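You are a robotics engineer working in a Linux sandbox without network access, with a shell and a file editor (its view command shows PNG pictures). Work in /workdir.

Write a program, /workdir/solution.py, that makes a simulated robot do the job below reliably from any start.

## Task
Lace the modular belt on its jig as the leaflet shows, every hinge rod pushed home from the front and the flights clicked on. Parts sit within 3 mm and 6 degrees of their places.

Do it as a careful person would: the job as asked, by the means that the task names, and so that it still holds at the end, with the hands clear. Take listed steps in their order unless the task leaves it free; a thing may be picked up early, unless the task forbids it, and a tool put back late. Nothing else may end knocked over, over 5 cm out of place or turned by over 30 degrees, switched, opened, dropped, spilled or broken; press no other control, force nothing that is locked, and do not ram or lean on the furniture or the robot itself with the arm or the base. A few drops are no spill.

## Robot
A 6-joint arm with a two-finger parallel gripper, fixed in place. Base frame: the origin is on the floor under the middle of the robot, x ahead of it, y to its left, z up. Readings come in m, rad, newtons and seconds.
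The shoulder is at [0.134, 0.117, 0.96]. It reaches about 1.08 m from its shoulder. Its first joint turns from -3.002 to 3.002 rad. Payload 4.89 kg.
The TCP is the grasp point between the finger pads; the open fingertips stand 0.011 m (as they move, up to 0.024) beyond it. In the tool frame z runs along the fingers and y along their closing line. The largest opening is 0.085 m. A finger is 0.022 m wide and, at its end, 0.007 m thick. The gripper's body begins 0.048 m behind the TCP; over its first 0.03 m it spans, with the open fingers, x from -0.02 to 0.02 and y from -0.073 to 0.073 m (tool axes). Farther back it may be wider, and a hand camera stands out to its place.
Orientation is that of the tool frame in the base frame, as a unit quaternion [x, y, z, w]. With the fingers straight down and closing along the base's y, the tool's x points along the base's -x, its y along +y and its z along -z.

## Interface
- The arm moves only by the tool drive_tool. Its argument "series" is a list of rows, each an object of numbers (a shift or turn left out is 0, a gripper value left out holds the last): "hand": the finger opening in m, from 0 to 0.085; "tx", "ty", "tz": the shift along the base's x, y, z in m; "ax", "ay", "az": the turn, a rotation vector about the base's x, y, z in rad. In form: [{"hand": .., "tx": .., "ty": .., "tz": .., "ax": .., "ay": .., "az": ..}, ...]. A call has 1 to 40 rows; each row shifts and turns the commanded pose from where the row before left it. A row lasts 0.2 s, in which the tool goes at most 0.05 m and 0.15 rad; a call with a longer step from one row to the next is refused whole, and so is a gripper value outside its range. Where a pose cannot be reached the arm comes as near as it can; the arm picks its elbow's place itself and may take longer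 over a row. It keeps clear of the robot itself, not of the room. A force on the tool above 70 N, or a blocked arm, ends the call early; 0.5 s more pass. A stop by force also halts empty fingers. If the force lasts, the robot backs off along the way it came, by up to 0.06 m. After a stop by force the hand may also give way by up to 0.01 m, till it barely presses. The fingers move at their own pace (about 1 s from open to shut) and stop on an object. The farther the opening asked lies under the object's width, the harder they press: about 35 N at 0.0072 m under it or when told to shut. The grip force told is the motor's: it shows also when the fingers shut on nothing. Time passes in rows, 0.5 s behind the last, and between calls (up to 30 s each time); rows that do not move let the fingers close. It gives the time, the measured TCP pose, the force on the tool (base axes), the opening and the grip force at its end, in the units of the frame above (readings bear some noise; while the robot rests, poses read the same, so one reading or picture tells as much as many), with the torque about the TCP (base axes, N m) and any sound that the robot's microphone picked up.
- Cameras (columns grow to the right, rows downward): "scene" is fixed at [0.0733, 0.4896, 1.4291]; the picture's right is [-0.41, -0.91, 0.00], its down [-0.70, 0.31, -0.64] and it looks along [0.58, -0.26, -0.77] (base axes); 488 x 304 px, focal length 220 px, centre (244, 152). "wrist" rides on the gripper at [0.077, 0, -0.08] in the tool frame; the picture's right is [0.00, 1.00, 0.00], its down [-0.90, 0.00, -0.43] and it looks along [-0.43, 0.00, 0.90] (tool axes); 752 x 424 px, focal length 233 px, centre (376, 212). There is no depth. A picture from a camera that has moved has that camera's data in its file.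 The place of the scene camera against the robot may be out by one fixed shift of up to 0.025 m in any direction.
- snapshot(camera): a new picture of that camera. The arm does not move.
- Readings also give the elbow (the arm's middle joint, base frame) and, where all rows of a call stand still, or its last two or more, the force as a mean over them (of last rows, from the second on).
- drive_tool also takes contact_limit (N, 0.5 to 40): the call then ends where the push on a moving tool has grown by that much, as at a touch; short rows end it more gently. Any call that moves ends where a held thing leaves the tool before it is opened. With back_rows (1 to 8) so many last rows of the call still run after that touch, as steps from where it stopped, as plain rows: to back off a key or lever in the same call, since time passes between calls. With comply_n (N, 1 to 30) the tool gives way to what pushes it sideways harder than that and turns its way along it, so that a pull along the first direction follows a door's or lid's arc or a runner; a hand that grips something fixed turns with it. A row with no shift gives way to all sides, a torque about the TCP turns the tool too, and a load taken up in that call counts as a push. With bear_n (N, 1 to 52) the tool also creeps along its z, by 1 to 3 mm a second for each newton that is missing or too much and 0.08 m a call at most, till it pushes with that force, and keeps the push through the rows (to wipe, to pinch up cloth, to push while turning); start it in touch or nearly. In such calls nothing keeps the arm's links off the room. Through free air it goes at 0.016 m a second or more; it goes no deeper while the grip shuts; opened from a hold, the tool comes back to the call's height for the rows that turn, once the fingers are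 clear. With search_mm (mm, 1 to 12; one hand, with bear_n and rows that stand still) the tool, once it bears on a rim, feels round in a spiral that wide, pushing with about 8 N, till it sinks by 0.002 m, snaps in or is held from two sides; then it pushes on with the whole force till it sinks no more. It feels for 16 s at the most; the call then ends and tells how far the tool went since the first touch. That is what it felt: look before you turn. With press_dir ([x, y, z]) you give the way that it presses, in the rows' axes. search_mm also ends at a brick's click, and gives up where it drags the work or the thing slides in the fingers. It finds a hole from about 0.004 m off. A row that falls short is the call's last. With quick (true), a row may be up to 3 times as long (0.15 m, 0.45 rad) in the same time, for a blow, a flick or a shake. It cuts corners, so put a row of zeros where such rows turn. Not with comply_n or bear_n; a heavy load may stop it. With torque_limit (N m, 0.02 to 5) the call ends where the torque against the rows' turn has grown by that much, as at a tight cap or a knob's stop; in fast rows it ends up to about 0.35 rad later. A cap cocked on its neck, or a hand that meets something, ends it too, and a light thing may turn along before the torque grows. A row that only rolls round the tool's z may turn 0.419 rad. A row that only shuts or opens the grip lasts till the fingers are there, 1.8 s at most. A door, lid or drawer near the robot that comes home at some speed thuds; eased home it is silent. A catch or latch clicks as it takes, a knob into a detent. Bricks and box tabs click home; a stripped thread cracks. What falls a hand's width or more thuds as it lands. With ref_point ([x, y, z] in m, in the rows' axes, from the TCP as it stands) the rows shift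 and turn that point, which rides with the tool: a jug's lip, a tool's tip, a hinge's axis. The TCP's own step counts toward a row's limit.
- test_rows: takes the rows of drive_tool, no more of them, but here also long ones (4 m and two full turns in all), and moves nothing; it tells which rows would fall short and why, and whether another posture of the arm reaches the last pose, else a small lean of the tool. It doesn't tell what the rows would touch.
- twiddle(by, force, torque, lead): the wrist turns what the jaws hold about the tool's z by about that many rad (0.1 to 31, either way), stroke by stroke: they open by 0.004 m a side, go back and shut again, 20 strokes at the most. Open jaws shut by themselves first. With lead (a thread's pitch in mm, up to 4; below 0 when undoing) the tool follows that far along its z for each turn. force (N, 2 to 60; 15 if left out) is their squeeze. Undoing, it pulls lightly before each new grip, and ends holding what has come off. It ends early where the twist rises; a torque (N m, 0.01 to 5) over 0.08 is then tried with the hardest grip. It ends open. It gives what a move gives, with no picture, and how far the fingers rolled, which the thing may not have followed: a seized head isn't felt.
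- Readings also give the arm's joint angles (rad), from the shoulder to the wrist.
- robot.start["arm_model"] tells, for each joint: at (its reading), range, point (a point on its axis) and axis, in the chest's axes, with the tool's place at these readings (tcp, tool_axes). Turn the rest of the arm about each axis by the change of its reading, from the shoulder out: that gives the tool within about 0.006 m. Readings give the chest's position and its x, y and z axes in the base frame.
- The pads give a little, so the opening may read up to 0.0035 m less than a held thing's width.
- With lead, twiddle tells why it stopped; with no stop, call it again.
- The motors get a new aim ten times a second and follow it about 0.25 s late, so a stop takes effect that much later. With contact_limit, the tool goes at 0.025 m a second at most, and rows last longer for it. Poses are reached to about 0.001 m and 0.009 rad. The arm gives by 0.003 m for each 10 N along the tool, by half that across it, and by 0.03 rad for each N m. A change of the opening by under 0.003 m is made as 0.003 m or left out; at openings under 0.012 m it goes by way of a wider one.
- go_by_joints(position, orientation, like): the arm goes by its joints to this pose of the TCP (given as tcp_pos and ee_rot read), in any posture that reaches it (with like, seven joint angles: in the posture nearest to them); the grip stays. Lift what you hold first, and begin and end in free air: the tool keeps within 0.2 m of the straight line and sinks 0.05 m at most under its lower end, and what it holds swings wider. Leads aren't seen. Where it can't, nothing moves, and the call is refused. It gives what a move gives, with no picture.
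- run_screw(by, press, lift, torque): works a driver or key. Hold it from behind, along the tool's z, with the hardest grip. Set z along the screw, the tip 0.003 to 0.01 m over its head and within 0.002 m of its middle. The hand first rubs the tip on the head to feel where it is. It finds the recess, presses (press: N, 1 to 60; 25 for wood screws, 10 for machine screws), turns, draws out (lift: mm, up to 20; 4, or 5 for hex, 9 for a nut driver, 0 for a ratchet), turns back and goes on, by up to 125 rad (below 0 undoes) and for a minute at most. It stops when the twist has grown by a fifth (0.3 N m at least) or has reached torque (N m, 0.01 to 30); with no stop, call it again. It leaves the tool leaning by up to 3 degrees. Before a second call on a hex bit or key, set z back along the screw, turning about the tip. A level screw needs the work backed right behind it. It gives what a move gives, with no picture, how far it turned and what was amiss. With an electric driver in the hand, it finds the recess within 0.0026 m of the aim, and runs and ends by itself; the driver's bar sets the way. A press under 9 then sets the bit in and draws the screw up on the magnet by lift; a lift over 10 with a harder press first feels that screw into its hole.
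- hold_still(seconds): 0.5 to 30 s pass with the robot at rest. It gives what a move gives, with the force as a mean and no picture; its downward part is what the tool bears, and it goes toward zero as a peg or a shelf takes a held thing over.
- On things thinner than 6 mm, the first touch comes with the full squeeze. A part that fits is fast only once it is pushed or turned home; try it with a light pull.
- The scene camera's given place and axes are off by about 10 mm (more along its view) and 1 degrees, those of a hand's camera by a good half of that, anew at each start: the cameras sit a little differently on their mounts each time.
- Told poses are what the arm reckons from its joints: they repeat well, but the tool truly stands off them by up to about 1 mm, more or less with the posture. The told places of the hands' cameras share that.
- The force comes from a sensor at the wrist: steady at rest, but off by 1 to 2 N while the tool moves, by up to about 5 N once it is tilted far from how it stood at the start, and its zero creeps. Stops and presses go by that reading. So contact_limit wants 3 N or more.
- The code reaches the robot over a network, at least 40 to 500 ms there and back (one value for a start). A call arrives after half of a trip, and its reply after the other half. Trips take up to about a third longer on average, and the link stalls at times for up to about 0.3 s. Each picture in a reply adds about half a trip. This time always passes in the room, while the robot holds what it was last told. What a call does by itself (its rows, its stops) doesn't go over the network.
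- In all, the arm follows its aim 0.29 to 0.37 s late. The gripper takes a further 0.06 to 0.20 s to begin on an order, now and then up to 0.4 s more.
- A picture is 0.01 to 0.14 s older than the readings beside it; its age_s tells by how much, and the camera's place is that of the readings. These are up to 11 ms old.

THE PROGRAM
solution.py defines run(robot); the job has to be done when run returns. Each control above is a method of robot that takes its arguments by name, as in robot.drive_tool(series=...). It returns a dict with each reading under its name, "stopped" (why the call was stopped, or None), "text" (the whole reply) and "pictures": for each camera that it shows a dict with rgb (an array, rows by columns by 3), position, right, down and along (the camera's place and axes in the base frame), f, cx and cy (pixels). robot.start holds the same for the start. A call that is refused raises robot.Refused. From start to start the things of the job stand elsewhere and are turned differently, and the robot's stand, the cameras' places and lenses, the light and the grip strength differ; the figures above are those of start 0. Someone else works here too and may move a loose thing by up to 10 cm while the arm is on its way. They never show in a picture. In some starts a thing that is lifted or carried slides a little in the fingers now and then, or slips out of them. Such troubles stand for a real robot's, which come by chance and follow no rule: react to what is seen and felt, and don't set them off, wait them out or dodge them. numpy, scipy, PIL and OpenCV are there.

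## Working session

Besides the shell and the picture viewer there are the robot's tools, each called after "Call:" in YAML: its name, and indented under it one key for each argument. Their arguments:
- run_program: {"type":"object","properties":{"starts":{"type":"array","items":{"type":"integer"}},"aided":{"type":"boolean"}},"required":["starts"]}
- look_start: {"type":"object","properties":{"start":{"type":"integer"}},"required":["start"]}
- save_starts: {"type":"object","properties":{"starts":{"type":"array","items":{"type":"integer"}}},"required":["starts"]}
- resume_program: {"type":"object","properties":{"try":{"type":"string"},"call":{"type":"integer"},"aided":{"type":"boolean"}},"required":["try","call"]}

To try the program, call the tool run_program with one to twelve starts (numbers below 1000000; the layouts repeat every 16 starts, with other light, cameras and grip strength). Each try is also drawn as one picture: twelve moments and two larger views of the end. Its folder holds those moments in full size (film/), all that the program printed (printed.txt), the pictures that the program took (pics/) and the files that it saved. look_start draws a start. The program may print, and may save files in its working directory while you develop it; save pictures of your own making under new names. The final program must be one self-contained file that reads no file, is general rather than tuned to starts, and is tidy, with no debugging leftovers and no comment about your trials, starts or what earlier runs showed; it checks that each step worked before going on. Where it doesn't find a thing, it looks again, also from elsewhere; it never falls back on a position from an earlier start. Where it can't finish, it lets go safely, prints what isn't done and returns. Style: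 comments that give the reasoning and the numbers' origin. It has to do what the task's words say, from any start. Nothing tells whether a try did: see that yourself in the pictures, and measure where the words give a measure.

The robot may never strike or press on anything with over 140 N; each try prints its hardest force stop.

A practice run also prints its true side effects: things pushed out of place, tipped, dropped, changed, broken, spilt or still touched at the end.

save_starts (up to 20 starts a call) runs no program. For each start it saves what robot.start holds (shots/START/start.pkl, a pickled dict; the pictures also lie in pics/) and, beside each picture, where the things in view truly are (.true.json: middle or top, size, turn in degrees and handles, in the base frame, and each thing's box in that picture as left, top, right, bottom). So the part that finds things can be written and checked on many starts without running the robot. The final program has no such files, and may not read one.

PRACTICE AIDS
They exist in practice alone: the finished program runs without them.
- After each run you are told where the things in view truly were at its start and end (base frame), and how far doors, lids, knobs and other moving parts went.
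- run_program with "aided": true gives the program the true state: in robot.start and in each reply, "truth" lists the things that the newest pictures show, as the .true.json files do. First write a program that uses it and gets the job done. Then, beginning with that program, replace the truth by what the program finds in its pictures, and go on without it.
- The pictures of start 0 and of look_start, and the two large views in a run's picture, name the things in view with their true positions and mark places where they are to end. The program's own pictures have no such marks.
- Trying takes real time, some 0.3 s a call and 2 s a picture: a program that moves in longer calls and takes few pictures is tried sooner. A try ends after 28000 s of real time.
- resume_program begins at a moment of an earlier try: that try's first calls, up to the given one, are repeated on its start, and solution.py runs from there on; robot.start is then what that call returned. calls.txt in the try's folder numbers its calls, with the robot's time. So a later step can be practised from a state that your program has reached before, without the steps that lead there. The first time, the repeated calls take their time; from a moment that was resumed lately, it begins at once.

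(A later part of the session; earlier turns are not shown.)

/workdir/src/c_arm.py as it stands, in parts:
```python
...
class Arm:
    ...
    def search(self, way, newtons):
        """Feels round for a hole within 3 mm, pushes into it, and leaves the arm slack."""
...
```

Call:
run_program:
  starts: [2,3,4,6,7,8,9,11,12,13,14,17]
  aided: true

```text
start 2: the program ran to its end; ended at 731 s after 350 calls; force stops 0; side effects: none; picture: runs/014_start2/film.png
truly, at the start (base frame, m): plain belt module middle [0.29, 0.85, 0.747], turned 114.0 degrees; studded belt module middle [0.395, 0.532, 0.75], turned -151.0 degrees; plain belt module middle [0.311, 0.596, 0.747], turned -86.0 degrees; studded belt module middle [0.513, 0.697, 0.75], turned 179.0 degrees; plain belt module middle [0.527, 0.912, 0.747], turned -4.0 degrees; studded belt module middle [0.628, 0.617, 0.75], turned 114.0 degrees; plain belt module middle [0.344, 0.97, 0.747], turned -87.0 degrees; hinge rod middle [0.641, 0.374, 0.759], turned -71.0 degrees; hinge rod middle [0.674, 0.278, 0.759], turned -71.0 degrees; belt flight middle [0.781, 0.549, 0.758], turned -15.0 degrees; belt flight middle [0.698, 0.516, 0.758], turned -57.0 degrees; belt flight middle [0.815, 0.47, 0.758], turned -67.0 degrees
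truly, at the end (base frame, m): plain belt module middle [0.481, 0.608, 0.771], turned -44.0 degrees; studded belt module middle [0.509, 0.58, 0.774], turned -44.0 degrees; plain belt module middle [0.424, 0.664, 0.771], turned -44.0 degrees; studded belt module middle [0.453, 0.637, 0.774], turned -44.0 degrees; plain belt module middle [0.537, 0.552, 0.771], turned -45.0 degrees; studded belt module middle [0.566, 0.523, 0.774], turned -45.0 degrees; plain belt module middle [0.594, 0.495, 0.771], turned -45.0 degrees; hinge rod middle [0.434, 0.646, 0.77], turned -43.0 degrees; hinge rod middle [0.462, 0.618, 0.77], turned -43.0 degrees; hinge rod middle [0.491, 0.589, 0.77], turned -43.0 degrees; hinge rod middle [0.519, 0.561, 0.77], turned -45.0 degrees; hinge rod middle [0.547, 0.533, 0.77], turned -44.0 degrees; hinge rod middle [0.576, 0.504, 0.77], turned -45.0 degrees; belt flight middle [0.509, 0.58, 0.797], turned -45.0 degrees; belt flight middle [0.453, 0.637, 0.797], turned 134.0 degrees; belt flight middle [0.566, 0.523, 0.797], turned -45.0 degrees
cpu 31.412093951 calls 350 pics 85

start 3: the program ran to its end; ended at 806 s after 364 calls; force stops 0; side effects: none; picture: runs/014_start3/film.png
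truly, at the start (base frame, m): plain belt module middle [0.118, 0.527, 0.747], turned 37.0 degrees; studded belt module middle [0.266, 0.836, 0.75], turned 112.0 degrees; plain belt module middle [0.055, 0.707, 0.747], turned -54.0 degrees; studded belt module middle [0.121, 0.821, 0.75], turned 152.0 degrees; plain belt module middle [0.404, 0.585, 0.747], turned 173.0 degrees; studded belt module middle [0.205, 0.556, 0.75], turned -33.0 degrees; plain belt module middle [0.163, 0.672, 0.747], turned -178.0 degrees; hinge rod middle [0.53, 0.308, 0.759], turned -40.0 degrees; hinge rod middle [0.556, 0.286, 0.759], turned -40.0 degrees; hinge rod middle [0.582, 0.264, 0.759], turned -40.0 degrees; hinge rod middle [0.608, 0.242, 0.759], turned -40.0 degrees; hinge rod middle [0.634, 0.22, 0.759], turned -40.0 degrees; hinge rod middle [0.66, 0.198, 0.759], turned -40.0 degrees; belt flight middle [0.537, 0.42, 0.751], turned 58.0 degrees; belt flight middle [0.635, 0.349, 0.758], turned -54.0 degrees; belt flight middle [0.68, 0.295, 0.758], turned -46.0 degrees
truly, at the end (base frame, m): plain belt module middle [0.396, 0.481, 0.771], turned -45.0 degrees; studded belt module middle [0.368, 0.509, 0.774], turned -44.0 degrees; plain belt module middle [0.453, 0.424, 0.771], turned -45.0 degrees; studded belt module middle [0.425, 0.453, 0.774], turned -45.0 degrees; plain belt module middle [0.283, 0.594, 0.771], turned -44.0 degrees; studded belt module middle [0.312, 0.566, 0.774], turned -45.0 degrees; plain belt module middle [0.339, 0.538, 0.771], turned -44.0 degrees; hinge rod middle [0.292, 0.575, 0.77], turned -43.0 degrees; hinge rod middle [0.321, 0.547, 0.77], turned -45.0 degrees; hinge rod middle [0.349, 0.519, 0.77], turned -43.0 degrees;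 hinge rod middle [0.377, 0.49, 0.77], turned -43.0 degrees; hinge rod middle [0.406, 0.462, 0.77], turned -45.0 degrees; hinge rod middle [0.434, 0.433, 0.77], turned -45.0 degrees; belt flight middle [0.425, 0.453, 0.797], turned -45.0 degrees; belt flight middle [0.312, 0.566, 0.797], turned 135.0 degrees; belt flight middle [0.368, 0.509, 0.797], turned 135.0 degrees
cpu 33.333276815999994 calls 364 pics 89

start 4: the program ran to its end; ended at 673 s after 360 calls; force stops 0; side effects: none; picture: runs/014_start4/film.png
truly, at the start (base frame, m): plain belt module middle [0.425, 0.628, 0.747], turned 70.0 degrees; studded belt module middle [0.237, 0.526, 0.75], turned 165.0 degrees; plain belt module middle [0.309, 0.649, 0.747], turned -76.0 degrees; studded belt module middle [0.297, 0.459, 0.75], turned -35.0 degrees; plain belt module middle [0.63, 0.512, 0.747], turned 145.0 degrees; studded belt module middle [0.134, 0.759, 0.75], turned 25.0 degrees; plain belt module middle [0.517, 0.82, 0.747], turned -42.0 degrees; hinge rod middle [0.558, 0.222, 0.759], turned -56.0 degrees; hinge rod middle [0.577, 0.194, 0.759], turned -56.0 degrees; hinge rod middle [0.596, 0.166, 0.759], turned -56.0 degrees; hinge rod middle [0.615, 0.138, 0.759], turned -56.0 degrees; hinge rod middle [0.634, 0.11, 0.759], turned -56.0 degrees; hinge rod middle [0.653, 0.081, 0.759], turned -56.0 degrees; belt flight middle [0.682, 0.332, 0.758], turned -81.0 degrees; belt flight middle [0.752, 0.396, 0.758], turned -43.0 degrees; belt flight middle [0.864, 0.267, 0.758], turned -17.0 degrees
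truly, at the end (base frame, m): plain belt module middle [0.389, 0.488, 0.771], turned -45.0 degrees; studded belt module middle [0.474, 0.403, 0.774], turned -45.0 degrees; plain belt module middle [0.502, 0.375, 0.771], turned -45.0 degrees; studded belt module middle [0.417, 0.46, 0.774], turned -45.0 degrees; plain belt module middle [0.446, 0.432, 0.771], turned -45.0 degrees; studded belt module middle [0.53, 0.347, 0.774], turned -45.0 degrees; plain belt module middle [0.517, 0.82, 0.747], turned -42.0 degrees; hinge rod middle [0.558, 0.222, 0.759], turned -56.0 degrees; hinge rod middle [0.577, 0.194, 0.759], turned -56.0 degrees; hinge rod middle [0.596, 0.166, 0.759], turned -56.0 degrees; hinge rod middle [0.615, 0.138, 0.759], turned -56.0 degrees; belt flight middle [0.682, 0.332, 0.758], turned -81.0 degrees; belt flight middle [0.752, 0.396, 0.758], turned -43.0 degrees; belt flight middle [0.864, 0.267, 0.758], turned -17.0 degrees
tion.py", line 1441, in g
    out = f(self, *a, **k)
  File "solution.py", line 1330, in fit_part
    raise Trouble(f"no {shape.name} is to be seen")
<run_path>.Trouble: no plain module is to be seen

cpu 45.430329736000004 calls 360 pics 148

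start 6: the program ran to its end; ended at 1160 s after 481 calls; force stops 0; side effects: lacing flight is still touched; picture: runs/014_start6/film.png
truly, at the start (base frame, m): plain belt module middle [0.274, 0.873, 0.747], turned 146.0 degrees; studded belt module middle [0.343, 0.445, 0.75], turned 178.0 degrees; plain belt module middle [0.093, 0.864, 0.747], turned -172.0 degrees; studded belt module middle [0.236, 0.538, 0.75], turned -142.0 degrees; plain belt module middle [0.501, 0.647, 0.747], turned 69.0 degrees; studded belt module middle [0.169, 0.582, 0.75], turned 136.0 degrees; plain belt module middle [0.269, 0.72, 0.747], turned 77.0 degrees; hinge rod middle [0.627, 0.31, 0.759], turned -80.0 degrees; hinge rod middle [0.633, 0.277, 0.759], turned -80.0 degrees; hinge rod middle [0.639, 0.244, 0.759], turned -80.0 degrees; hinge rod middle [0.645, 0.21, 0.759], turned -80.0 degrees; hinge rod middle [0.651, 0.177, 0.759], turned -80.0 degrees; belt flight middle [0.699, 0.495, 0.747], turned 21.0 degrees; belt flight middle [0.761, 0.407, 0.758], turned -37.0 degrees; belt flight middle [0.804, 0.354, 0.758], turned -46.0 degrees; rod rest middle [0.647, 0.228, 0.75], turned -80.0 degrees
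truly, at the end (base frame, m): plain belt module middle [0.467, 0.481, 0.771], turned -44.0 degrees; studded belt module middle [0.382, 0.566, 0.774], turned -45.0 degrees; plain belt module middle [0.524, 0.425, 0.771], turned -45.0 degrees; studded belt module middle [0.438, 0.509, 0.774], turned -45.0 degrees; plain belt module middle [0.41, 0.537, 0.771], turned -44.0 degrees; studded belt module middle [0.496, 0.453, 0.774], turned -45.0 degrees; plain belt module middle [0.353, 0.594, 0.771], turned -44.0 degrees; hinge rod middle [0.42, 0.519, 0.77], turned -43.0 degrees; hinge rod middle [0.448, 0.49, 0.77], turned -43.0 degrees; hinge rod middle [0.476, 0.461, 0.77], turned -44.0 degrees; belt flight middle [0.489, 0.458, 0.817], turned -45.0 degrees; belt flight middle [0.382, 0.566, 0.797], turned 135.0 degrees; belt flight middle [0.438, 0.509, 0.797], turned -45.0 degrees; rod rest middle [0.647, 0.228, 0.75], turned -80.0 degrees; leaflet middle [0.725, 0.672, 0.873], turned -46.0 degrees
olution.py", line 1441, in g
    out = f(self, *a, **k)
  File "solution.py", line 1322, in click_flight
    raise Trouble("a flight does not click on")
<run_path>.Trouble: a flight does not click on

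cpu 28.5669522 calls 481 pics 104

start 7: the program ran to its end; ended at 151 s after 77 calls; force stops 0; side effects: lacing module is still touched; picture: runs/014_start7/film.png
truly, at the start (base frame, m): plain belt module middle [0.436, 0.52, 0.747], turned 81.0 degrees; studded belt module middle [0.241, 0.888, 0.75], turned -99.0 degrees; plain belt module middle [0.136, 0.932, 0.747], turned 42.0 degrees; studded belt module middle [0.275, 0.736, 0.75], turned 59.0 degrees; plain belt module middle [0.466, 0.744, 0.747], turned -124.0 degrees; studded belt module middle [0.398, 0.845, 0.75], turned 119.0 degrees; plain belt module middle [0.147, 0.741, 0.747], turned -110.0 degrees; hinge rod middle [0.524, 0.377, 0.759], turned -54.0 degrees; hinge rod middle [0.544, 0.349, 0.759], turned -54.0 degrees; hinge rod middle [0.564, 0.322, 0.759], turned -54.0 degrees; hinge rod middle [0.584, 0.294, 0.759], turned -54.0 degrees; hinge rod middle [0.604, 0.267, 0.759], turned -54.0 degrees; hinge rod middle [0.624, 0.239, 0.759], turned -54.0 degrees; belt flight middle [0.642, 0.538, 0.751], turned 45.0 degrees; belt flight middle [0.691, 0.372, 0.758], turned -35.0 degrees; belt flight middle [0.781, 0.482, 0.758], turned -19.0 degrees
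truly, at the end (base frame, m): plain belt module middle [0.436, 0.52, 0.747], turned 81.0 degrees; studded belt module middle [0.241, 0.888, 0.75], turned -99.0 degrees; plain belt module middle [0.136, 0.932, 0.747], turned 42.0 degrees; studded belt module middle [0.416, 0.672, 0.828], turned -45.0 degrees; plain belt module middle [0.389, 0.7, 0.771], turned -45.0 degrees; studded belt module middle [0.398, 0.845, 0.75], turned 119.0 degrees; plain belt module middle [0.147, 0.741, 0.747], turned -110.0 degrees; hinge rod middle [0.524, 0.377, 0.759], turned -54.0 degrees; hinge rod middle [0.544, 0.349, 0.759], turned -54.0 degrees; hinge rod middle [0.564, 0.322, 0.759], turned -54.0 degrees; hinge rod middle [0.584, 0.294, 0.759], turned -54.0 degrees; hinge rod middle [0.604, 0.267, 0.759], turned -54.0 degrees; hinge rod middle [0.624, 0.239, 0.759], turned -54.0 degrees; belt flight middle [0.642, 0.538, 0.751], turned 45.0 degrees; belt flight middle [0.691, 0.372, 0.758], turned -35.0 degrees; belt flight middle [0.781, 0.482, 0.758], turned -19.0 degrees
 f(self, *a, **k)
  File "solution.py", line 1267, in put_down
    raise Trouble(f"there is no room to put a {held.shape.name} down")
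<run_path>.Trouble: there is no room to put a studded module down

cpu 13.053375655 calls 77 pics 27

start 8: the program ran to its end; ended at 467 s after 243 calls; force stops 0; side effects: none; picture: runs/014_start8/film.png
truly, at the start (base frame, m): plain belt module middle [0.523, 0.671, 0.747], turned 168.0 degrees; studded belt module middle [0.428, 0.944, 0.75], turned -23.0 degrees; plain belt module middle [0.277, 0.612, 0.747], turned 50.0 degrees; studded belt module middle [0.166, 0.748, 0.75], turned -35.0 degrees; plain belt module middle [0.406, 0.451, 0.747], turned -47.0 degrees; studded belt module middle [0.339, 0.548, 0.75], turned 37.0 degrees; plain belt module middle [0.342, 0.898, 0.747], turned -126.0 degrees; hinge rod middle [0.524, 0.368, 0.759], turned -43.0 degrees; hinge rod middle [0.548, 0.345, 0.759], turned -43.0 degrees; hinge rod middle [0.573, 0.322, 0.759], turned -43.0 degrees; hinge rod middle [0.598, 0.298, 0.759], turned -43.0 degrees; hinge rod middle [0.622, 0.275, 0.759], turned -43.0 degrees; hinge rod middle [0.647, 0.251, 0.759], turned -43.0 degrees; belt flight middle [0.571, 0.435, 0.758], turned -20.0 degrees; belt flight middle [0.656, 0.392, 0.758], turned -52.0 degrees; belt flight middle [0.802, 0.466, 0.758], turned -61.0 degrees
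truly, at the end (base frame, m): plain belt module middle [0.41, 0.608, 0.771], turned -45.0 degrees; studded belt module middle [0.428, 0.944, 0.75], turned -23.0 degrees; plain belt module middle [0.354, 0.664, 0.771], turned -45.0 degrees; studded belt module middle [0.438, 0.58, 0.774], turned -45.0 degrees; plain belt module middle [0.467, 0.552, 0.771], turned -45.0 degrees; studded belt module middle [0.382, 0.637, 0.774], turned -45.0 degrees; plain belt module middle [0.342, 0.898, 0.747], turned -126.0 degrees; belt flight middle [0.656, 0.392, 0.758], turned -52.0 degrees; belt flight middle [0.802, 0.466, 0.758], turned -61.0 degrees; leaflet middle [0.673, 0.78, 0.873], turned -41.0 degrees
e "solution.py", line 1183, in plan_drag
    raise Trouble(f"a {part.shape.name} lies where the fingers cannot get at it")
<run_path>.Trouble: a studded module lies where the fingers cannot get at it

cpu 61.303148791 calls 243 pics 94

start 9: the program ran to its end; ended at 983 s after 410 calls; force stops 0; side effects: none; picture: runs/014_start9/film.png
truly, at the start (base frame, m): plain belt module middle [0.258, 0.726, 0.747], turned -48.0 degrees; studded belt module middle [0.135, 0.52, 0.75], turned -88.0 degrees; plain belt module middle [-0.042, 0.869, 0.747], turned 66.0 degrees; studded belt module middle [0.024, 0.714, 0.75], turned 136.0 degrees; plain belt module middle [0.447, 0.498, 0.747], turned -17.0 degrees; studded belt module middle [0.327, 0.58, 0.75], turned 136.0 degrees; plain belt module middle [-0.002, 0.601, 0.747], turned -45.0 degrees; hinge rod middle [0.447, 0.352, 0.759], turned -64.0 degrees; hinge rod middle [0.461, 0.321, 0.759], turned -64.0 degrees; hinge rod middle [0.476, 0.291, 0.759], turned -64.0 degrees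; hinge rod middle [0.491, 0.26, 0.759], turned -64.0 degrees; belt flight middle [0.484, 0.43, 0.758], turned -25.0 degrees; belt flight middle [0.604, 0.425, 0.747], turned 102.0 degrees; belt flight middle [0.593, 0.322, 0.758], turned -44.0 degrees
truly, at the end (base frame, m): plain belt module middle [0.382, 0.424, 0.771], turned -46.0 degrees; studded belt module middle [0.354, 0.453, 0.774], turned -43.0 degrees; plain belt module middle [0.269, 0.537, 0.771], turned -44.0 degrees; plain belt module middle [0.325, 0.481, 0.771], turned -45.0 degrees; belt flight middle [0.24, 0.566, 0.797], turned 135.0 degrees; belt flight middle [0.604, 0.425, 0.747], turned 102.0 degrees; belt flight middle [0.297, 0.51, 0.797], turned 135.0 degrees; rod rest middle [0.489, 0.278, 0.75], turned -64.0 degrees; leaflet middle [0.593, 0.723, 0.873], turned -47.0 degrees
 in g
    out = f(self, *a, **k)
  File "solution.py", line 1035, in inspect
    raise Trouble(f"a {part.shape.name} is no longer where it was")
<run_path>.Trouble: a flight is no longer where it was

cpu 62.382723915999996 calls 410 pics 110

start 11: the program ran to its end; ended at 705 s after 307 calls; force stops 0; side effects: none; picture: runs/014_start11/film.png
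truly, at the start (base frame, m): plain belt module middle [0.46, 0.61, 0.747], turned -83.0 degrees; studded belt module middle [0.279, 0.574, 0.75], turned -167.0 degrees; plain belt module middle [0.34, 0.473, 0.747], turned 137.0 degrees; studded belt module middle [0.442, 0.76, 0.75], turned -11.0 degrees; plain belt module middle [0.563, 0.558, 0.747], turned -108.0 degrees; studded belt module middle [0.308, 0.692, 0.75], turned -39.0 degrees; plain belt module middle [0.156, 0.649, 0.747], turned -148.0 degrees; hinge rod middle [0.621, 0.339, 0.759], turned -55.0 degrees; hinge rod middle [0.641, 0.311, 0.759], turned -55.0 degrees; hinge rod middle [0.661, 0.283, 0.759], turned -55.0 degrees; hinge rod middle [0.68, 0.255, 0.759], turned -55.0 degrees; hinge rod middle [0.7, 0.228, 0.759], turned -55.0 degrees; hinge rod middle [0.72, 0.2, 0.759], turned -55.0 degrees; belt flight middle [0.645, 0.502, 0.758], turned -22.0 degrees; belt flight middle [0.779, 0.382, 0.758], turned -81.0 degrees; belt flight middle [0.804, 0.31, 0.758], turned -74.0 degrees
truly, at the end (base frame, m): plain belt module middle [0.389, 0.559, 0.771], turned -44.0 degrees; studded belt module middle [0.417, 0.53, 0.774], turned -45.0 degrees; plain belt module middle [0.445, 0.502, 0.771], turned -44.0 degrees; studded belt module middle [0.531, 0.417, 0.774], turned -43.0 degrees; plain belt module middle [0.502, 0.446, 0.771], turned -44.0 degrees; studded belt module middle [0.474, 0.474, 0.774], turned -44.0 degrees; plain belt module middle [0.559, 0.389, 0.771], turned -45.0 degrees; hinge rod middle [0.455, 0.483, 0.77], turned -44.0 degrees; hinge rod middle [0.483, 0.455, 0.77], turned -45.0 degrees; hinge rod middle [0.512, 0.427, 0.77], turned -43.0 degrees; hinge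 rod middle [0.54, 0.399, 0.77], turned -45.0 degrees; belt flight middle [0.67, 0.393, 0.747], turned 137.0 degrees; belt flight middle [0.417, 0.53, 0.797], turned 135.0 degrees; belt flight middle [0.474, 0.474, 0.797], turned -45.0 degrees; rod rest middle [0.675, 0.272, 0.75], turned -55.0 degrees; leaflet middle [0.728, 0.74, 0.873], turned -56.0 degrees
re, self.pose, 8, 4):
           ~~~~~~~~~~^^^^^^
  File "solution.py", line 777, in drive
    raise Trouble("a part slipped out of the fingers")
<run_path>.Trouble: a part slipped out of the fingers

cpu 24.799232236 calls 307 pics 68

start 12: the program ran to its end; ended at 590 s after 285 calls; force stops 0; side effects: none; picture: runs/014_start12/film.png
truly, at the start (base frame, m): plain belt module middle [0.462, 0.612, 0.747], turned -8.0 degrees; studded belt module middle [0.177, 0.786, 0.75], turned 160.0 degrees; plain belt module middle [0.301, 0.854, 0.747], turned -125.0 degrees; studded belt module middle [0.206, 0.688, 0.75], turned -109.0 degrees; plain belt module middle [0.444, 0.742, 0.747], turned 49.0 degrees; studded belt module middle [0.416, 0.856, 0.75], turned 33.0 degrees; plain belt module middle [0.338, 0.712, 0.747], turned 147.0 degrees; hinge rod middle [0.508, 0.282, 0.759], turned -25.0 degrees; hinge rod middle [0.538, 0.268, 0.759], turned -25.0 degrees; hinge rod middle [0.569, 0.254, 0.759], turned -25.0 degrees; hinge rod middle [0.6, 0.239, 0.759], turned -25.0 degrees; hinge rod middle [0.631, 0.225, 0.759], turned -25.0 degrees; hinge rod middle [0.662, 0.211, 0.759], turned -25.0 degrees; belt flight middle [0.614, 0.542, 0.758], turned -8.0 degrees; belt flight middle [0.682, 0.487, 0.758], turned -69.0 degrees; belt flight middle [0.772, 0.321, 0.758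], turned -66.0 degrees
truly, at the end (base frame, m): plain belt module middle [0.353, 0.594, 0.771], turned -44.0 degrees; studded belt module middle [0.439, 0.509, 0.774], turned -45.0 degrees; plain belt module middle [0.524, 0.424, 0.771], turned -45.0 degrees; studded belt module middle [0.382, 0.566, 0.774], turned -44.0 degrees; plain belt module middle [0.467, 0.481, 0.771], turned -44.0 degrees; studded belt module middle [0.495, 0.453, 0.774], turned -45.0 degrees; plain belt module middle [0.41, 0.537, 0.771], turned -44.0 degrees; hinge rod middle [0.363, 0.575, 0.77], turned -44.0 degrees; hinge rod middle [0.392, 0.546, 0.77], turned -44.0 degrees; hinge rod middle [0.42, 0.519, 0.77], turned -45.0 degrees; hinge rod middle [0.448, 0.49, 0.77], turned -43.0 degrees; hinge rod middle [0.476, 0.462, 0.77], turned -44.0 degrees; hinge rod middle [0.505, 0.434, 0.77], turned -44.0 degrees; belt flight middle [0.382, 0.566, 0.797], turned 135.0 degrees; belt flight middle [0.439, 0.509, 0.797], turned 135.0 degrees; belt flight middle [0.495, 0.453, 0.797], turned -46.0 degrees
cpu 17.936502025000003 calls 285 pics 67

start 13: the program ran to its end; ended at 664 s after 353 calls; force stops 0; side effects: none; picture: runs/014_start13/film.png
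truly, at the start (base frame, m): plain belt module middle [0.322, 0.632, 0.747], turned 143.0 degrees; studded belt module middle [0.506, 0.644, 0.75], turned 36.0 degrees; plain belt module middle [0.375, 0.892, 0.747], turned -33.0 degrees; studded belt module middle [0.427, 0.826, 0.75], turned 35.0 degrees; plain belt module middle [0.369, 0.465, 0.747], turned -34.0 degrees; studded belt module middle [0.309, 0.794, 0.75], turned -117.0 degrees; plain belt module middle [0.118, 0.693, 0.747], turned -33.0 degrees; hinge rod middle [0.5, 0.298, 0.759], turned -14.0 degrees; hinge rod middle [0.532, 0.29, 0.759], turned -14.0 degrees; hinge rod middle [0.565, 0.281, 0.759], turned -14.0 degrees; hinge rod middle [0.598, 0.273, 0.759], turned -14.0 degrees; hinge rod middle [0.631, 0.265, 0.759], turned -14.0 degrees; hinge rod middle [0.664, 0.256, 0.759], turned -14.0 degrees; belt flight middle [0.657, 0.523, 0.758], turned -52.0 degrees; belt flight middle [0.755, 0.434, 0.758], turned -15.0 degrees; belt flight middle [0.742, 0.218, 0.758], turned -22.0 degrees
truly, at the end (base frame, m): plain belt module middle [0.445, 0.503, 0.771], turned -45.0 degrees; studded belt module middle [0.418, 0.53, 0.774], turned -45.0 degrees; plain belt module middle [0.354, 0.965, 0.747], turned -34.0 degrees; studded belt module middle [0.474, 0.474, 0.774], turned -45.0 degrees; plain belt module middle [0.389, 0.558, 0.771], turned -45.0 degrees; studded belt module middle [0.53, 0.418, 0.774], turned -45.0 degrees; plain belt module middle [0.502, 0.446, 0.771], turned -45.0 degrees; hinge rod middle [0.5, 0.298, 0.759], turned -14.0 degrees; hinge rod middle [0.532, 0.29, 0.759], turned -14.0 degrees; hinge rod middle [0.565, 0.281, 0.759], turned -14.0 degrees;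 hinge rod middle [0.598, 0.273, 0.759], turned -14.0 degrees; hinge rod middle [0.631, 0.265, 0.759], turned -14.0 degrees; hinge rod middle [0.664, 0.256, 0.759], turned -14.0 degrees; belt flight middle [0.657, 0.523, 0.758], turned -52.0 degrees; belt flight middle [0.755, 0.434, 0.758], turned -15.0 degrees; belt flight middle [0.742, 0.218, 0.758], turned -22.0 degrees
tion.py", line 1441, in g
    out = f(self, *a, **k)
  File "solution.py", line 1330, in fit_part
    raise Trouble(f"no {shape.name} is to be seen")
<run_path>.Trouble: no plain module is to be seen

cpu 43.391799026 calls 353 pics 144

start 14: the program ran to its end; ended at 783 s after 334 calls; force stops 0; side effects: none; picture: runs/014_start14/film.png
truly, at the start (base frame, m): plain belt module middle [0.271, 0.685, 0.747], turned -152.0 degrees; studded belt module middle [0.207, 0.749, 0.75], turned -84.0 degrees; plain belt module middle [0.492, 0.555, 0.747], turned 125.0 degrees; studded belt module middle [0.32, 0.427, 0.75], turned -147.0 degrees; plain belt module middle [0.173, 0.562, 0.747], turned 1.0 degrees; studded belt module middle [0.391, 0.619, 0.75], turned -27.0 degrees; plain belt module middle [0.304, 0.795, 0.747], turned 78.0 degrees; hinge rod middle [0.489, 0.225, 0.759], turned -21.0 degrees; hinge rod middle [0.521, 0.213, 0.759], turned -21.0 degrees; hinge rod middle [0.553, 0.2, 0.759], turned -21.0 degrees; hinge rod middle [0.584, 0.188, 0.759], turned -21.0 degrees; hinge rod middle [0.616, 0.175, 0.759], turned -21.0 degrees; hinge rod middle [0.648, 0.163, 0.759], turned -21.0 degrees; belt flight middle [0.621, 0.395, 0.758], turned -68.0 degrees; belt flight middle [0.687, 0.367, 0.758], turned -16.0 degrees; belt flight middle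 [0.638, 0.294, 0.758], turned -43.0 degrees
truly, at the end (base frame, m): plain belt module middle [0.467, 0.41, 0.771], turned -44.0 degrees; studded belt module middle [0.495, 0.382, 0.774], turned -44.0 degrees; plain belt module middle [0.353, 0.523, 0.771], turned -44.0 degrees; studded belt module middle [0.382, 0.495, 0.774], turned -44.0 degrees; plain belt module middle [0.41, 0.467, 0.771], turned -45.0 degrees; studded belt module middle [0.439, 0.439, 0.774], turned -44.0 degrees; plain belt module middle [0.524, 0.353, 0.771], turned -45.0 degrees; hinge rod middle [0.363, 0.504, 0.77], turned 137.0 degrees; hinge rod middle [0.392, 0.476, 0.77], turned -43.0 degrees; hinge rod middle [0.419, 0.448, 0.77], turned -46.0 degrees; hinge rod middle [0.448, 0.42, 0.77], turned -44.0 degrees; hinge rod middle [0.476, 0.392, 0.77], turned -44.0 degrees; hinge rod middle [0.505, 0.363, 0.77], turned -44.0 degrees; belt flight middle [0.382, 0.495, 0.797], turned 135.0 degrees; belt flight middle [0.495, 0.382, 0.797], turned -45.0 degrees; belt flight middle [0.439, 0.439, 0.797], turned -45.0 degrees
cpu 27.988328566 calls 334 pics 81

start 17: the program ran to its end; ended at 679 s after 319 calls; force stops 0; side effects: none; picture: runs/014_start17/film.png
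truly, at the start (base frame, m): plain belt module middle [0.168, 0.578, 0.747], turned 52.0 degrees; studded belt module middle [0.021, 0.718, 0.75], turned 150.0 degrees; plain belt module middle [0.31, 0.429, 0.747], turned 119.0 degrees; studded belt module middle [0.263, 0.737, 0.75], turned -145.0 degrees; plain belt module middle [0.367, 0.623, 0.747], turned 17.0 degrees; studded belt module middle [0.471, 0.538, 0.75], turned 53.0 degrees; plain belt module middle [0.307, 0.882, 0.747], turned 147.0 degrees; hinge rod middle [0.386, 0.32, 0.759], turned -25.0 degrees; hinge rod middle [0.417, 0.306, 0.759], turned -25.0 degrees; hinge rod middle [0.447, 0.291, 0.759], turned -25.0 degrees; hinge rod middle [0.478, 0.276, 0.759], turned -25.0 degrees; hinge rod middle [0.509, 0.262, 0.759], turned -25.0 degrees; hinge rod middle [0.54, 0.247, 0.759], turned -25.0 degrees; belt flight middle [0.546, 0.398, 0.758], turned -43.0 degrees; belt flight middle [0.638, 0.39, 0.758], turned -60.0 degrees; belt flight middle [0.649, 0.307, 0.758], turned -40.0 degrees
truly, at the end (base frame, m): plain belt module middle [0.396, 0.481, 0.771], turned -45.0 degrees; studded belt module middle [0.425, 0.453, 0.774], turned -44.0 degrees; plain belt module middle [0.339, 0.537, 0.771], turned -44.0 degrees; studded belt module middle [0.368, 0.509, 0.774], turned -44.0 degrees; plain belt module middle [0.283, 0.594, 0.771], turned -44.0 degrees; studded belt module middle [0.312, 0.566, 0.774], turned -45.0 degrees; plain belt module middle [0.453, 0.425, 0.771], turned -45.0 degrees; hinge rod middle [0.293, 0.575, 0.77], turned -43.0 degrees; hinge rod middle [0.321, 0.547, 0.77], turned -44.0 degrees; hinge rod middle [0.349, 0.519, 0.77], turned -44.0 degrees;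 hinge rod middle [0.377, 0.491, 0.77], turned -44.0 degrees; hinge rod middle [0.405, 0.462, 0.77], turned -44.0 degrees; hinge rod middle [0.434, 0.434, 0.77], turned -43.0 degrees; belt flight middle [0.312, 0.566, 0.797], turned 135.0 degrees; belt flight middle [0.368, 0.509, 0.797], turned 135.0 degrees; belt flight middle [0.425, 0.453, 0.797], turned -45.0 degrees
cpu 25.815908294 calls 319 pics 75
```

```bash
cd /workdir && cat > dev/tr.sh <<'EOF'
#!/bin/sh
# innermost troubles of each try of a run
for d in /workdir/runs/$1_start*; do echo "== $(basename $d)"; python3 - $d <<'PY'
import sys,re
L=open(sys.argv[1]+'/log.txt').read().split('\n'); last=None; part=''; n=0
for i,l in enumerate(L):
    if '> fit_part' in l or '> fit' in l: part=l.split()[-1]
    m=re.match(r'\[(\d+)\].*!! Trouble in (\w+) : (.*)',l)
    if m and (m[1],m[3])!=last:
        last=(m[1],m[3]); n+=1
        p=next((re.search(r'p=\[.*?\]',x)[0] for x in L[i::-1] if 'p=[' in x),'')
        if n<=8: print(f' [{m[1]}] #{part} {m[2]}: {m[3][:60]} {re.sub(" +"," ",p)}')
    if '> drag' in l: print(' ',re.sub(' +',' ',l)[:90])
PY
done
EOF
chmod +x dev/tr.sh; dev/tr.sh 014
```

```text
== 014_start11
 [235] #13 click_flight: a part slipped out of the fingers p=[26.7 83.2 63.1]
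 [304] #15 click_flight: a flight does not click on p=[81.1 -0.4 64. ]
 [307] #15 put_down: a part slipped out of the fingers p=[81.7 99.8 62.9]
== 014_start12
== 014_start13
 [127] #6 inspect: a plain module is no longer where it was p=[-363.1 223.7 43.6]
 [153] #6 fit_part: no plain module is to be seen p=[-140.1 -149.6 149.8]
 [178] #6 fit_part: no plain module is to be seen p=[-139.7 -150.7 149.6]
 [203] #6 fit_part: no plain module is to be seen p=[-140.1 -150. 150.5]
 [228] #6 fit_part: no plain module is to be seen p=[-139.8 -149.7 150.6]
 [253] #6 fit_part: no plain module is to be seen p=[-140. -149.8 150.4]
 [278] #6 fit_part: no plain module is to be seen p=[-139.9 -150.3 149.5]
 [303] #6 fit_part: no plain module is to be seen p=[-139.6 -149.6 150.2]
== 014_start14
 [39] #0 lay_module: a part slipped out of the fingers p=[-74. 72.7 53.6]
 [153] #6 lay_module: a plain module has slid in the fingers p=[119.6 -0.8 52.4]
 [186] #7 push_rod: a part slipped out of the fingers p=[-100.1 -98.8 54.6]
== 014_start17
 [65] #2 inspect: a plain module is no longer where it was p=[ 16.6 -97.5 41.8]
== 014_start2
 [77] #2 inspect: a plain module is no longer where it was p=[-346.6 35.7 41.8]
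  [129] > drag plain module q=0.86 at [-222.1 248.6 -16.6] yaw -3.1 tilt 0
== 014_start3
 [97] #4 lay_module: a part slipped out of the fingers p=[-94.8 -96.5 55. ]
 [135] #5 pick: a part slipped out of the fingers p=[-394. 46.4 40.7]
 [183] #6 lay_module: a plain module has slid in the fingers p=[120.3 0.1 53.1]
== 014_start4
 [133] #6 fit_part: no plain module is to be seen p=[79.9 0.5 65.4]
 [160] #6 fit_part: no plain module is to be seen p=[-139.4 -149.9 149.9]
 [185] #6 fit_part: no plain module is to be seen p=[-139.8 -150.2 150.1]
 [210] #6 fit_part: no plain module is to be seen p=[-140. -149.9 150.5]
 [235] #6 fit_part: no plain module is to be seen p=[-140. -150.4 149.9]
 [260] #6 fit_part: no plain module is to be seen p=[-139.7 -150.6 149.7]
 [285] #6 fit_part: no plain module is to be seen p=[-139.7 -150.2 150.3]
 [310] #6 fit_part: no plain module is to be seen p=[-140. -150.9 149.9]
== 014_start6
 [113] #5 lay_module: a part slipped out of the fingers p=[-148.6 -98.5 55. ]
 [287] #15 pick: a part slipped out of the fingers p=[189.9 163.5 40.9]
 [310] #15 click_flight: a flight does not click on p=[79.9 0.4 63. ]
 [338] #15 click_flight: a flight does not click on p=[80. 0.6 62.7]
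 [366] #15 click_flight: a flight does not click on p=[79.7 -0.5 61.5]
 [387] #15 click_flight: a flight does not click on p=[83.3 -0.6 63.1]
 [410] #15 click_flight: a flight does not click on p=[79.7 -0.3 63.2]
 [432] #15 click_flight: a flight does not click on p=[79.3 -0.7 62.6]
== 014_start7
 [51] #1 lay_module: a part slipped out of the fingers p=[-144.2 -23.8 59.7]
 [75] #1 lay_module: a studded module has slid in the fingers p=[-79.7 0.3 53.5]
 [77] #1 put_down: there is no room to put a studded module down p=[-79.8 0.5 74. ]
== 014_start8
  [106] > drag studded module q=0.87 at [-265. 250. -14.8] yaw -23.3 tilt 0
 [106] #5 drag: a studded module lies where the fingers cannot get at it p=[39.5 0.9 65.5]
  [123] > drag studded module q=0.87 at [-265.2 249.4 -14.9] yaw -23.0 tilt 0
 [123] #5 drag: a studded module lies where the fingers cannot get at it p=[-259.5 119.8 150.3]
  [138] > drag studded module q=0.85 at [-265.2 250.1 -14.8] yaw -23.6 tilt 0
 [138] #5 drag: a studded module lies where the fingers cannot get at it p=[-260. 120.2 150.3]
  [153] > drag studded module q=0.90 at [-265. 249.8 -14.8] yaw -23.0 tilt 0
 [153] #5 drag: a studded module lies where the fingers cannot get at it p=[-259.6 120. 150.3]
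  [168] > drag studded module q=0.86 at [-265. 249.7 -14.9] yaw -23.2 tilt 0
 [168] #5 drag: a studded module lies where the fingers cannot get at it p=[-260.3 120. 150. ]
  [183] > drag studded module q=0.87 at [-264.8 249.9 -14.8] yaw -23.0 tilt 0
 [183] #5 drag: a studded module lies where the fingers cannot get at it p=[-259.5 120. 150.3]
  [198] > drag studded module q=0.84 at [-265.2 249.6 -14.8] yaw -23.3 tilt 0
 [198] #5 drag: a studded module lies where the fingers cannot get at it p=[-259. 120. 149.8]
  [213] > drag studded module q=0.86 at [-264.9 249.6 -14.9] yaw -23.1 tilt 0
 [213] #5 drag: a studded module lies where the fingers cannot get at it p=[-259.5 120.6 150.3]
  [228] > drag studded module q=0.86 at [-265.1 249.3 -14.8] yaw -23.0 tilt 0
  [243] > drag studded module q=0.84 at [-264.8 249.7 -14.8] yaw -22.9 tilt 0
== 014_start9
 [56] #1 lay_module: a part slipped out of the fingers p=[-49.7 43.3 59. ]
 [90] #2 inspect: a plain module is no longer where it was p=[113.8 98.4 41.8]
 [111] #2 pick: a part slipped out of the fingers p=[121.1 150.7 40.5]
 [148] #3 lay_module: a part slipped out of the fingers p=[-69.4 -60.5 53.2]
 [350] #15 inspect: a flight is no longer where it was p=[274.8 159.4 44.1]
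 [362] #15 inspect: a flight is no longer where it was p=[275.3 158.9 43.6]
 [374] #15 inspect: a flight is no longer where it was p=[274.3 159.1 43.2]
 [386] #15 inspect: a flight is no longer where it was p=[272.7 157.7 43.5]
```

```bash
cd /workdir && f(){ awk -v a=$2 -v b=$3 '{n=substr($1,2,length($1)-2)+0} n>=a&&n<=b' runs/014_start$1/log.txt | sed -e 's/  */ /g' -e 's/the force on the tool changed.*//' | cut -c1-${4:-190}; }; f 6 280 318; echo; f 11 232 237; f 11 262 307 | grep -v "drive[0-9]* t=.*/0\.[01] *$"
```

```text
[280] snap
[280] > fit_part 15
[280] > pick flight q=0.88 at [195.5 173.6 -16.9] yaw 21.2 tilt 104
[281] drive18 t=660.3 p=[192.1 163.5 40.9] F=[ 0.6 -0.1 0.3] w=64.0/0.1 
[282] drive3 t=662.1 p=[192.1 163.5 40.9] F=[ 0.4 -0.1 0.2] w=72.2/0.1 
[282] > inspect flight q=0.88 at [195.5 173.6 -16.9] yaw 21.2 tilt 104
[283] snap
[283] flight q=0.94 at [194.8 173.8 -16.3] yaw 21.3 tilt 105 err [-0.09 -0.49 1.9 ] yaw 0.3 tilt 104
[284] drive3 t=665.3 p=[190.4 163.7 41. ] F=[-0.1 -0.1 -0.1] w=72.2/0.0 
[285] drive11 {'contact_limit': 5} t=668.5 p=[190.6 163.7 -1.6] F=[-0.5 0.1 0.3] w=72.2/0.0 
[286] drive3 t=670.6 p=[190.6 163.7 -1.6] F=[-0.6 0.1 0.4] w=56.2/35.9 
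[287] drive5 t=672.8 p=[189.9 163.5 40.9] F=[ 0. 0.1 -0.3] w=37.1/1.1 stopped in row 5: the held thing left the tool; the commanded pose is now the measured one 
[287] !! Trouble in pick : a part slipped out of the fingers
[287] !! Trouble in fit_part : a part slipped out of the fingers
[287] > recover
[288] drive6 t=674.9 p=[189.9 163.5 40.9] F=[-0.1 0.4 -0.3] w=0.0/28.7 
[289] snap
[290] drive3 t=677.1 p=[189.9 163.5 40.9] F=[ 0.1 0.1 -0.3] w=10.1/0.0 
[291] drive5 t=679.0 p=[189.8 163.6 83.9] F=[-0. 0.1 -0.6] w=10.1/0.1 
[291] > take_stock
[292] drive3 t=681.6 p=[189.9 163.5 83.9] F=[ 0.1 0.3 -0.2] w=84.6/0.0 
[293] drive15 t=685.6 p=[ -0.1 -50.1 149.6] F=[ 0.4 0.8 -0.1] w=84.6/0.0 
[294] snap
[295] drive13 t=689.6 p=[260.2 -59.9 139.9] F=[ 0.1 0.1 -0. ] w=84.6/0.0 
[296] snap
[297] drive11 t=693.2 p=[240.3 120.5 150.3] F=[ 0.1 -0.2 -0.3] w=84.6/0.1 
[298] snap
[298] flight q=0.64 at [193.4 177.9 -5.7] yaw 29.9 tilt 0
[298] > fit_part 15
[298] > pick flight q=0.64 at [193.4 177.9 -5.7] yaw 29.9 tilt 0
[299] drive12 t=697.1 p=[193.7 178. 42.9] F=[ 0.6 0.3 -0.1] w=84.6/0.0 
[300] drive3 t=699.1 p=[193.7 178. 42.9] F=[ 0.1 0.2 -0. ] w=72.2/0.0 
[300] > inspect flight q=0.64 at [193.4 177.9 -5.7] yaw 29.9 tilt 0
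[301] snap
[301] flight q=0.65 at [193.8 177.8 -5.3] yaw 30.1 tilt 0 err [6.04 2.99 1.87] yaw 0.1 tilt 180
[302] drive11 {'contact_limit': 5} t=702.9 p=[193.7 178.2 0.7] F=[-0.4 0.2 0.1] w=72.2/0.1 
[303] drive3 t=705.0 p=[193.7 178.2 0.8] F=[-0.2 0.2 2.5] w=56.2/35.7 
[304] drive5 t=707.0 p=[193.8 177.7 42.6] F=[ 0.4 0.1 -0.9] w=56.2/36.4 
[304] > click_flight 15
[305] drive17 t=711.6 p=[80.5 0.6 63.3] F=[ 0. 0.4 -0.4] w=56.2/36.0 
[306] snap
[306] held: steady 173/0.68 [-0.95 -0.18 -0.14 -0.03 0. 0.16] slid 179/0.70 [-0.46 -0.2 -0.74 -0.08 0.06 0.14] err [ 5.9 -5.06 1.3 ] yaw -0.1 tilt 180
[307] drive3 t=713.6 p=[79.8 0.1 46.7] F=[ 0.5 0.5 -0.1] w=56.2/36.3 
[308] drive23 {'contact_limit': 35} t=719.2 p=[80. 0.6 38.9] F=[ 0.9 -7.6 33.5] w=56.2/36.5 
[309] drive3 t=720.7 p=[80. 0.6 39. ] F=[0.3 0.6 0.1] w=56.2/36.5 
[310] drive4 t=722.5 p=[79.9 0.4 63. ] F=[ 0.1 0.3 -0.9] w=56.2/36.2 
[310] !! Trouble in click_flight : a flight does not click on
[310] !! Trouble in fit_part : a flight does not click on
[310] > recover
[311] drive6 t=724.7 p=[79.9 0.4 63. ] F=[ 0.2 0.2 -0.6] w=56.2/36.1 
[312] drive4 t=726.4 p=[80.1 0.1 82.7] F=[ 0.1 0.2 -0.5] w=56.2/36.1 
[312] > put_down
[313] drive9 t=729.3 p=[ 78.7 100.4 46.6] F=[-0.1 0.1 -0.2] w=56.2/36.0 
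[314] drive24 {'contact_limit': 4} t=735.2 p=[ 79. 100.7 0.9] F=[-0.1 0.4 0.8] w=56.2/36.1 stopped in row 24 
[314] > let_go 0.0682
[315] drive3 t=737.2 p=[ 79. 100.7 0.9] F=[ 0.2 0.2 -0. ] w=67.9/0.0 
[316] drive5 t=739.1 p=[ 78.9 100.8 43.5] F=[ 0. 0.4 -0.4] w=67.9/0.0 
[316] > take_stock
[317] drive3 t=741.1 p=[ 78.9 100.8 43.4] F=[-0.1 0.3 -0.3] w=85.0/0.0 
[318] drive21 t=746.3 p=[ -0.2 -49.7 150.4] F=[ 0.4 -0. -0. ] w=85.0/0.1 

[232] drive11 {'contact_limit': 5} t=516.0 p=[101.7 140.8 0.2] F=[-0.7 0.1 0.1] w=73.0/0.1 
[233] drive3 t=518.4 p=[101.2 141.1 0.4] F=[-0.2 0.2 0.1] w=56.0/25.4 
[234] drive5 t=520.3 p=[100.9 141.5 43.4] F=[-0.3 -0.3 -0.8] w=56.0/25.3 
[234] > click_flight 13
[235] drive12 t=522.6 p=[26.7 83.2 63.1] F=[ 0. 0.3 -0.6] w=0.0/21.1 stopped in row 6: the held thing left the tool; the commanded pose is now the measured one 
[235] !! Trouble in click_flight : a part slipped out of the fingers
[235] !! Trouble in fit_part : a part slipped out of the fingers
[235] > recover
[236] drive6 t=524.7 p=[26.8 83.4 63.3] F=[ 0.1 0.2 -0.2] w=0.0/20.9 
[237] snap
[262] > inspect flight q=0.85 at [349.3 117.9 -5. ] yaw -254.4 tilt 0
[263] snap
[263] flight q=0.93 at [349.3 118.3 -4.5] yaw -254.4 tilt 1 err [ 0.51 -1.6 2.15] yaw 179.6 tilt 0
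[265] drive11 {'contact_limit': 5} t=588.5 p=[348.2 118.8 1. ] F=[-0.4 0.6 -0. ] w=72.0/0.0 
[267] drive3 t=592.0 p=[350.3 118.5 1.1] F=[-0.3 -0. 0.3] w=56.0/26.4 
[268] drive5 t=593.9 p=[349.1 118.5 44. ] F=[-0.1 0.2 -0.4] w=56.0/25.9 
[268] > click_flight 14
[269] drive16 t=598.0 p=[ 1. 0.9 63.6] F=[ 0.3 0.6 -0.7] w=56.0/25.1 
[270] snap
[270] held: steady 228/0.95 [-0.08 -0.44 -0.03 0.01 -0.07 0.14] slid 218/0.92 [-0.35 -0.48 0.19 0.06 -0.38 0.22] err [ 0.93 -1.18 2.28] yaw 179.6 tilt 0
[271] drive3 t=599.9 p=[ 1. 0.2 45.4] F=[ 0.1 0.4 -0.3] w=56.0/25.9 
[272] drive3 t=601.3 p=[ 0.8 0.4 46.3] F=[ 0.6 0.4 -0.2] w=56.0/25.7 
[273] drive23 {'contact_limit': 35} t=607.0 p=[ 0.8 0.7 38.2] F=[-0.2 -0.1 2.5] w=56.0/25.7 heard: snap | stopped in row 23 
[273] > let_go 0.064
[276] snap
[276] > fit_part 15
[276] > pick flight q=0.91 at [154.3 151.1 -16.6] yaw -34.7 tilt 104
[279] > inspect flight q=0.91 at [154.3 151.1 -16.6] yaw -34.7 tilt 104
[280] snap
[280] flight q=0.92 at [154.8 150.9 -15.8] yaw -35.1 tilt 103 err [ 1.5 -1.59 2.34] yaw 178.9 tilt 104
[282] drive11 {'contact_limit': 5} t=634.7 p=[161.5 152.1 0.2] F=[ 2.5 0.1 -1.1] w=72.3/0.1 
[283] drive3 t=636.8 p=[161.3 152.3 0.5] F=[ 2.4 0.1 -0.3] w=56.0/25.1 
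[284] drive5 t=638.6 p=[161.2 152. 44.2] F=[ 2.2 -0.3 -1.2] w=56.0/25.5 
[284] > put_down
[285] drive40 t=647.7 p=[134. 169.6 47.4] F=[ 3.6 1.6 -1.4] w=56.0/25.7 
[286] drive2 t=648.9 p=[133.9 169.7 47.4] F=[ 3.7 1.4 -1.7] w=56.0/26.0 
[287] drive24 {'contact_limit': 4} t=654.5 p=[135.6 171.3 -0.8] F=[ 4.1 1.6 -1. ] w=56.0/25.6 
[287] > let_go 0.068
[289] > pick flight q=1.00 at [120. 180. -5.5] yaw -255.2 tilt 0
[292] > inspect flight q=1.00 at [120. 180. -5.5] yaw -255.2 tilt 0
[293] snap
[293] flight q=0.94 at [120.5 179.4 -5. ] yaw -254.8 tilt 1 err [ 0.55 -1.23 2.28] yaw 0.2 tilt 0
[295] drive11 {'contact_limit': 5} t=677.6 p=[120.1 179.3 0.7] F=[ 0.5 0.2 -0.1] w=72.3/0.1 
[296] drive3 t=679.6 p=[120.1 179.2 0.7] F=[0.9 0.4 0.1] w=56.0/25.2 
[297] drive5 t=681.4 p=[119.8 179. 43.5] F=[ 0. -0. -0.5] w=56.0/25.8 
[297] > click_flight 15
[298] drive27 t=687.8 p=[81.4 0.7 63.1] F=[ 0.4 0.4 -0.5] w=56.0/24.9 
[299] snap
[299] held: steady 210/0.88 [ 1.33 -0.25 0.3 0.02 0.12 0.12] slid 200/0.87 [-2.32 -0.43 4.96 -0.09 2.1 0.01] err [-1.06 0.54 4.23] yaw -0.6 tilt 1
[300] drive3 t=689.7 p=[81.5 -0.1 47.2] F=[0.3 0.2 1.3] w=56.0/25.7 
[301] drive3 t=691.1 p=[81.5 -0.2 47.2] F=[-0.2 -0.4 2.3] w=56.0/24.9 
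[302] drive3 t=692.6 p=[81.7 0.6 47. ] F=[-0.2 -1.9 5. ] w=56.0/25.0 
[303] drive23 {'contact_limit': 35} t=697.6 p=[82. 1.1 41.5] F=[ 0.9 0.4 -0.6] w=56.0/25.5 stopped in row 22 
[304] drive4 t=699.2 p=[81.1 -0.4 64. ] F=[ 0.1 0.4 -0.8] w=56.0/25.8 
[304] !! Trouble in click_flight : a flight does not click on
[304] !! Trouble in fit_part : a flight does not click on
[304] > recover
[305] drive6 t=701.3 p=[81.1 -0.4 64. ] F=[ 0.1 0.4 -1.1] w=56.0/25.4 
[306] drive4 t=703.0 p=[81.2 -0.1 84.3] F=[ 0.4 0.1 -1.1] w=56.0/25.7 
[306] > put_down
[307] drive9 t=705.1 p=[81.7 99.8 62.9] F=[ 0.1 0.1 -0.8] w=6.7/1.1 stopped in row 7: the held thing left the tool; the commanded pose is now the measured one 
[307] !! Trouble in put_down : a part slipped out of the fingers
[307] !! Trouble in recover : a part slipped out of the fingers
[307] Traceback (most recent call last):
```

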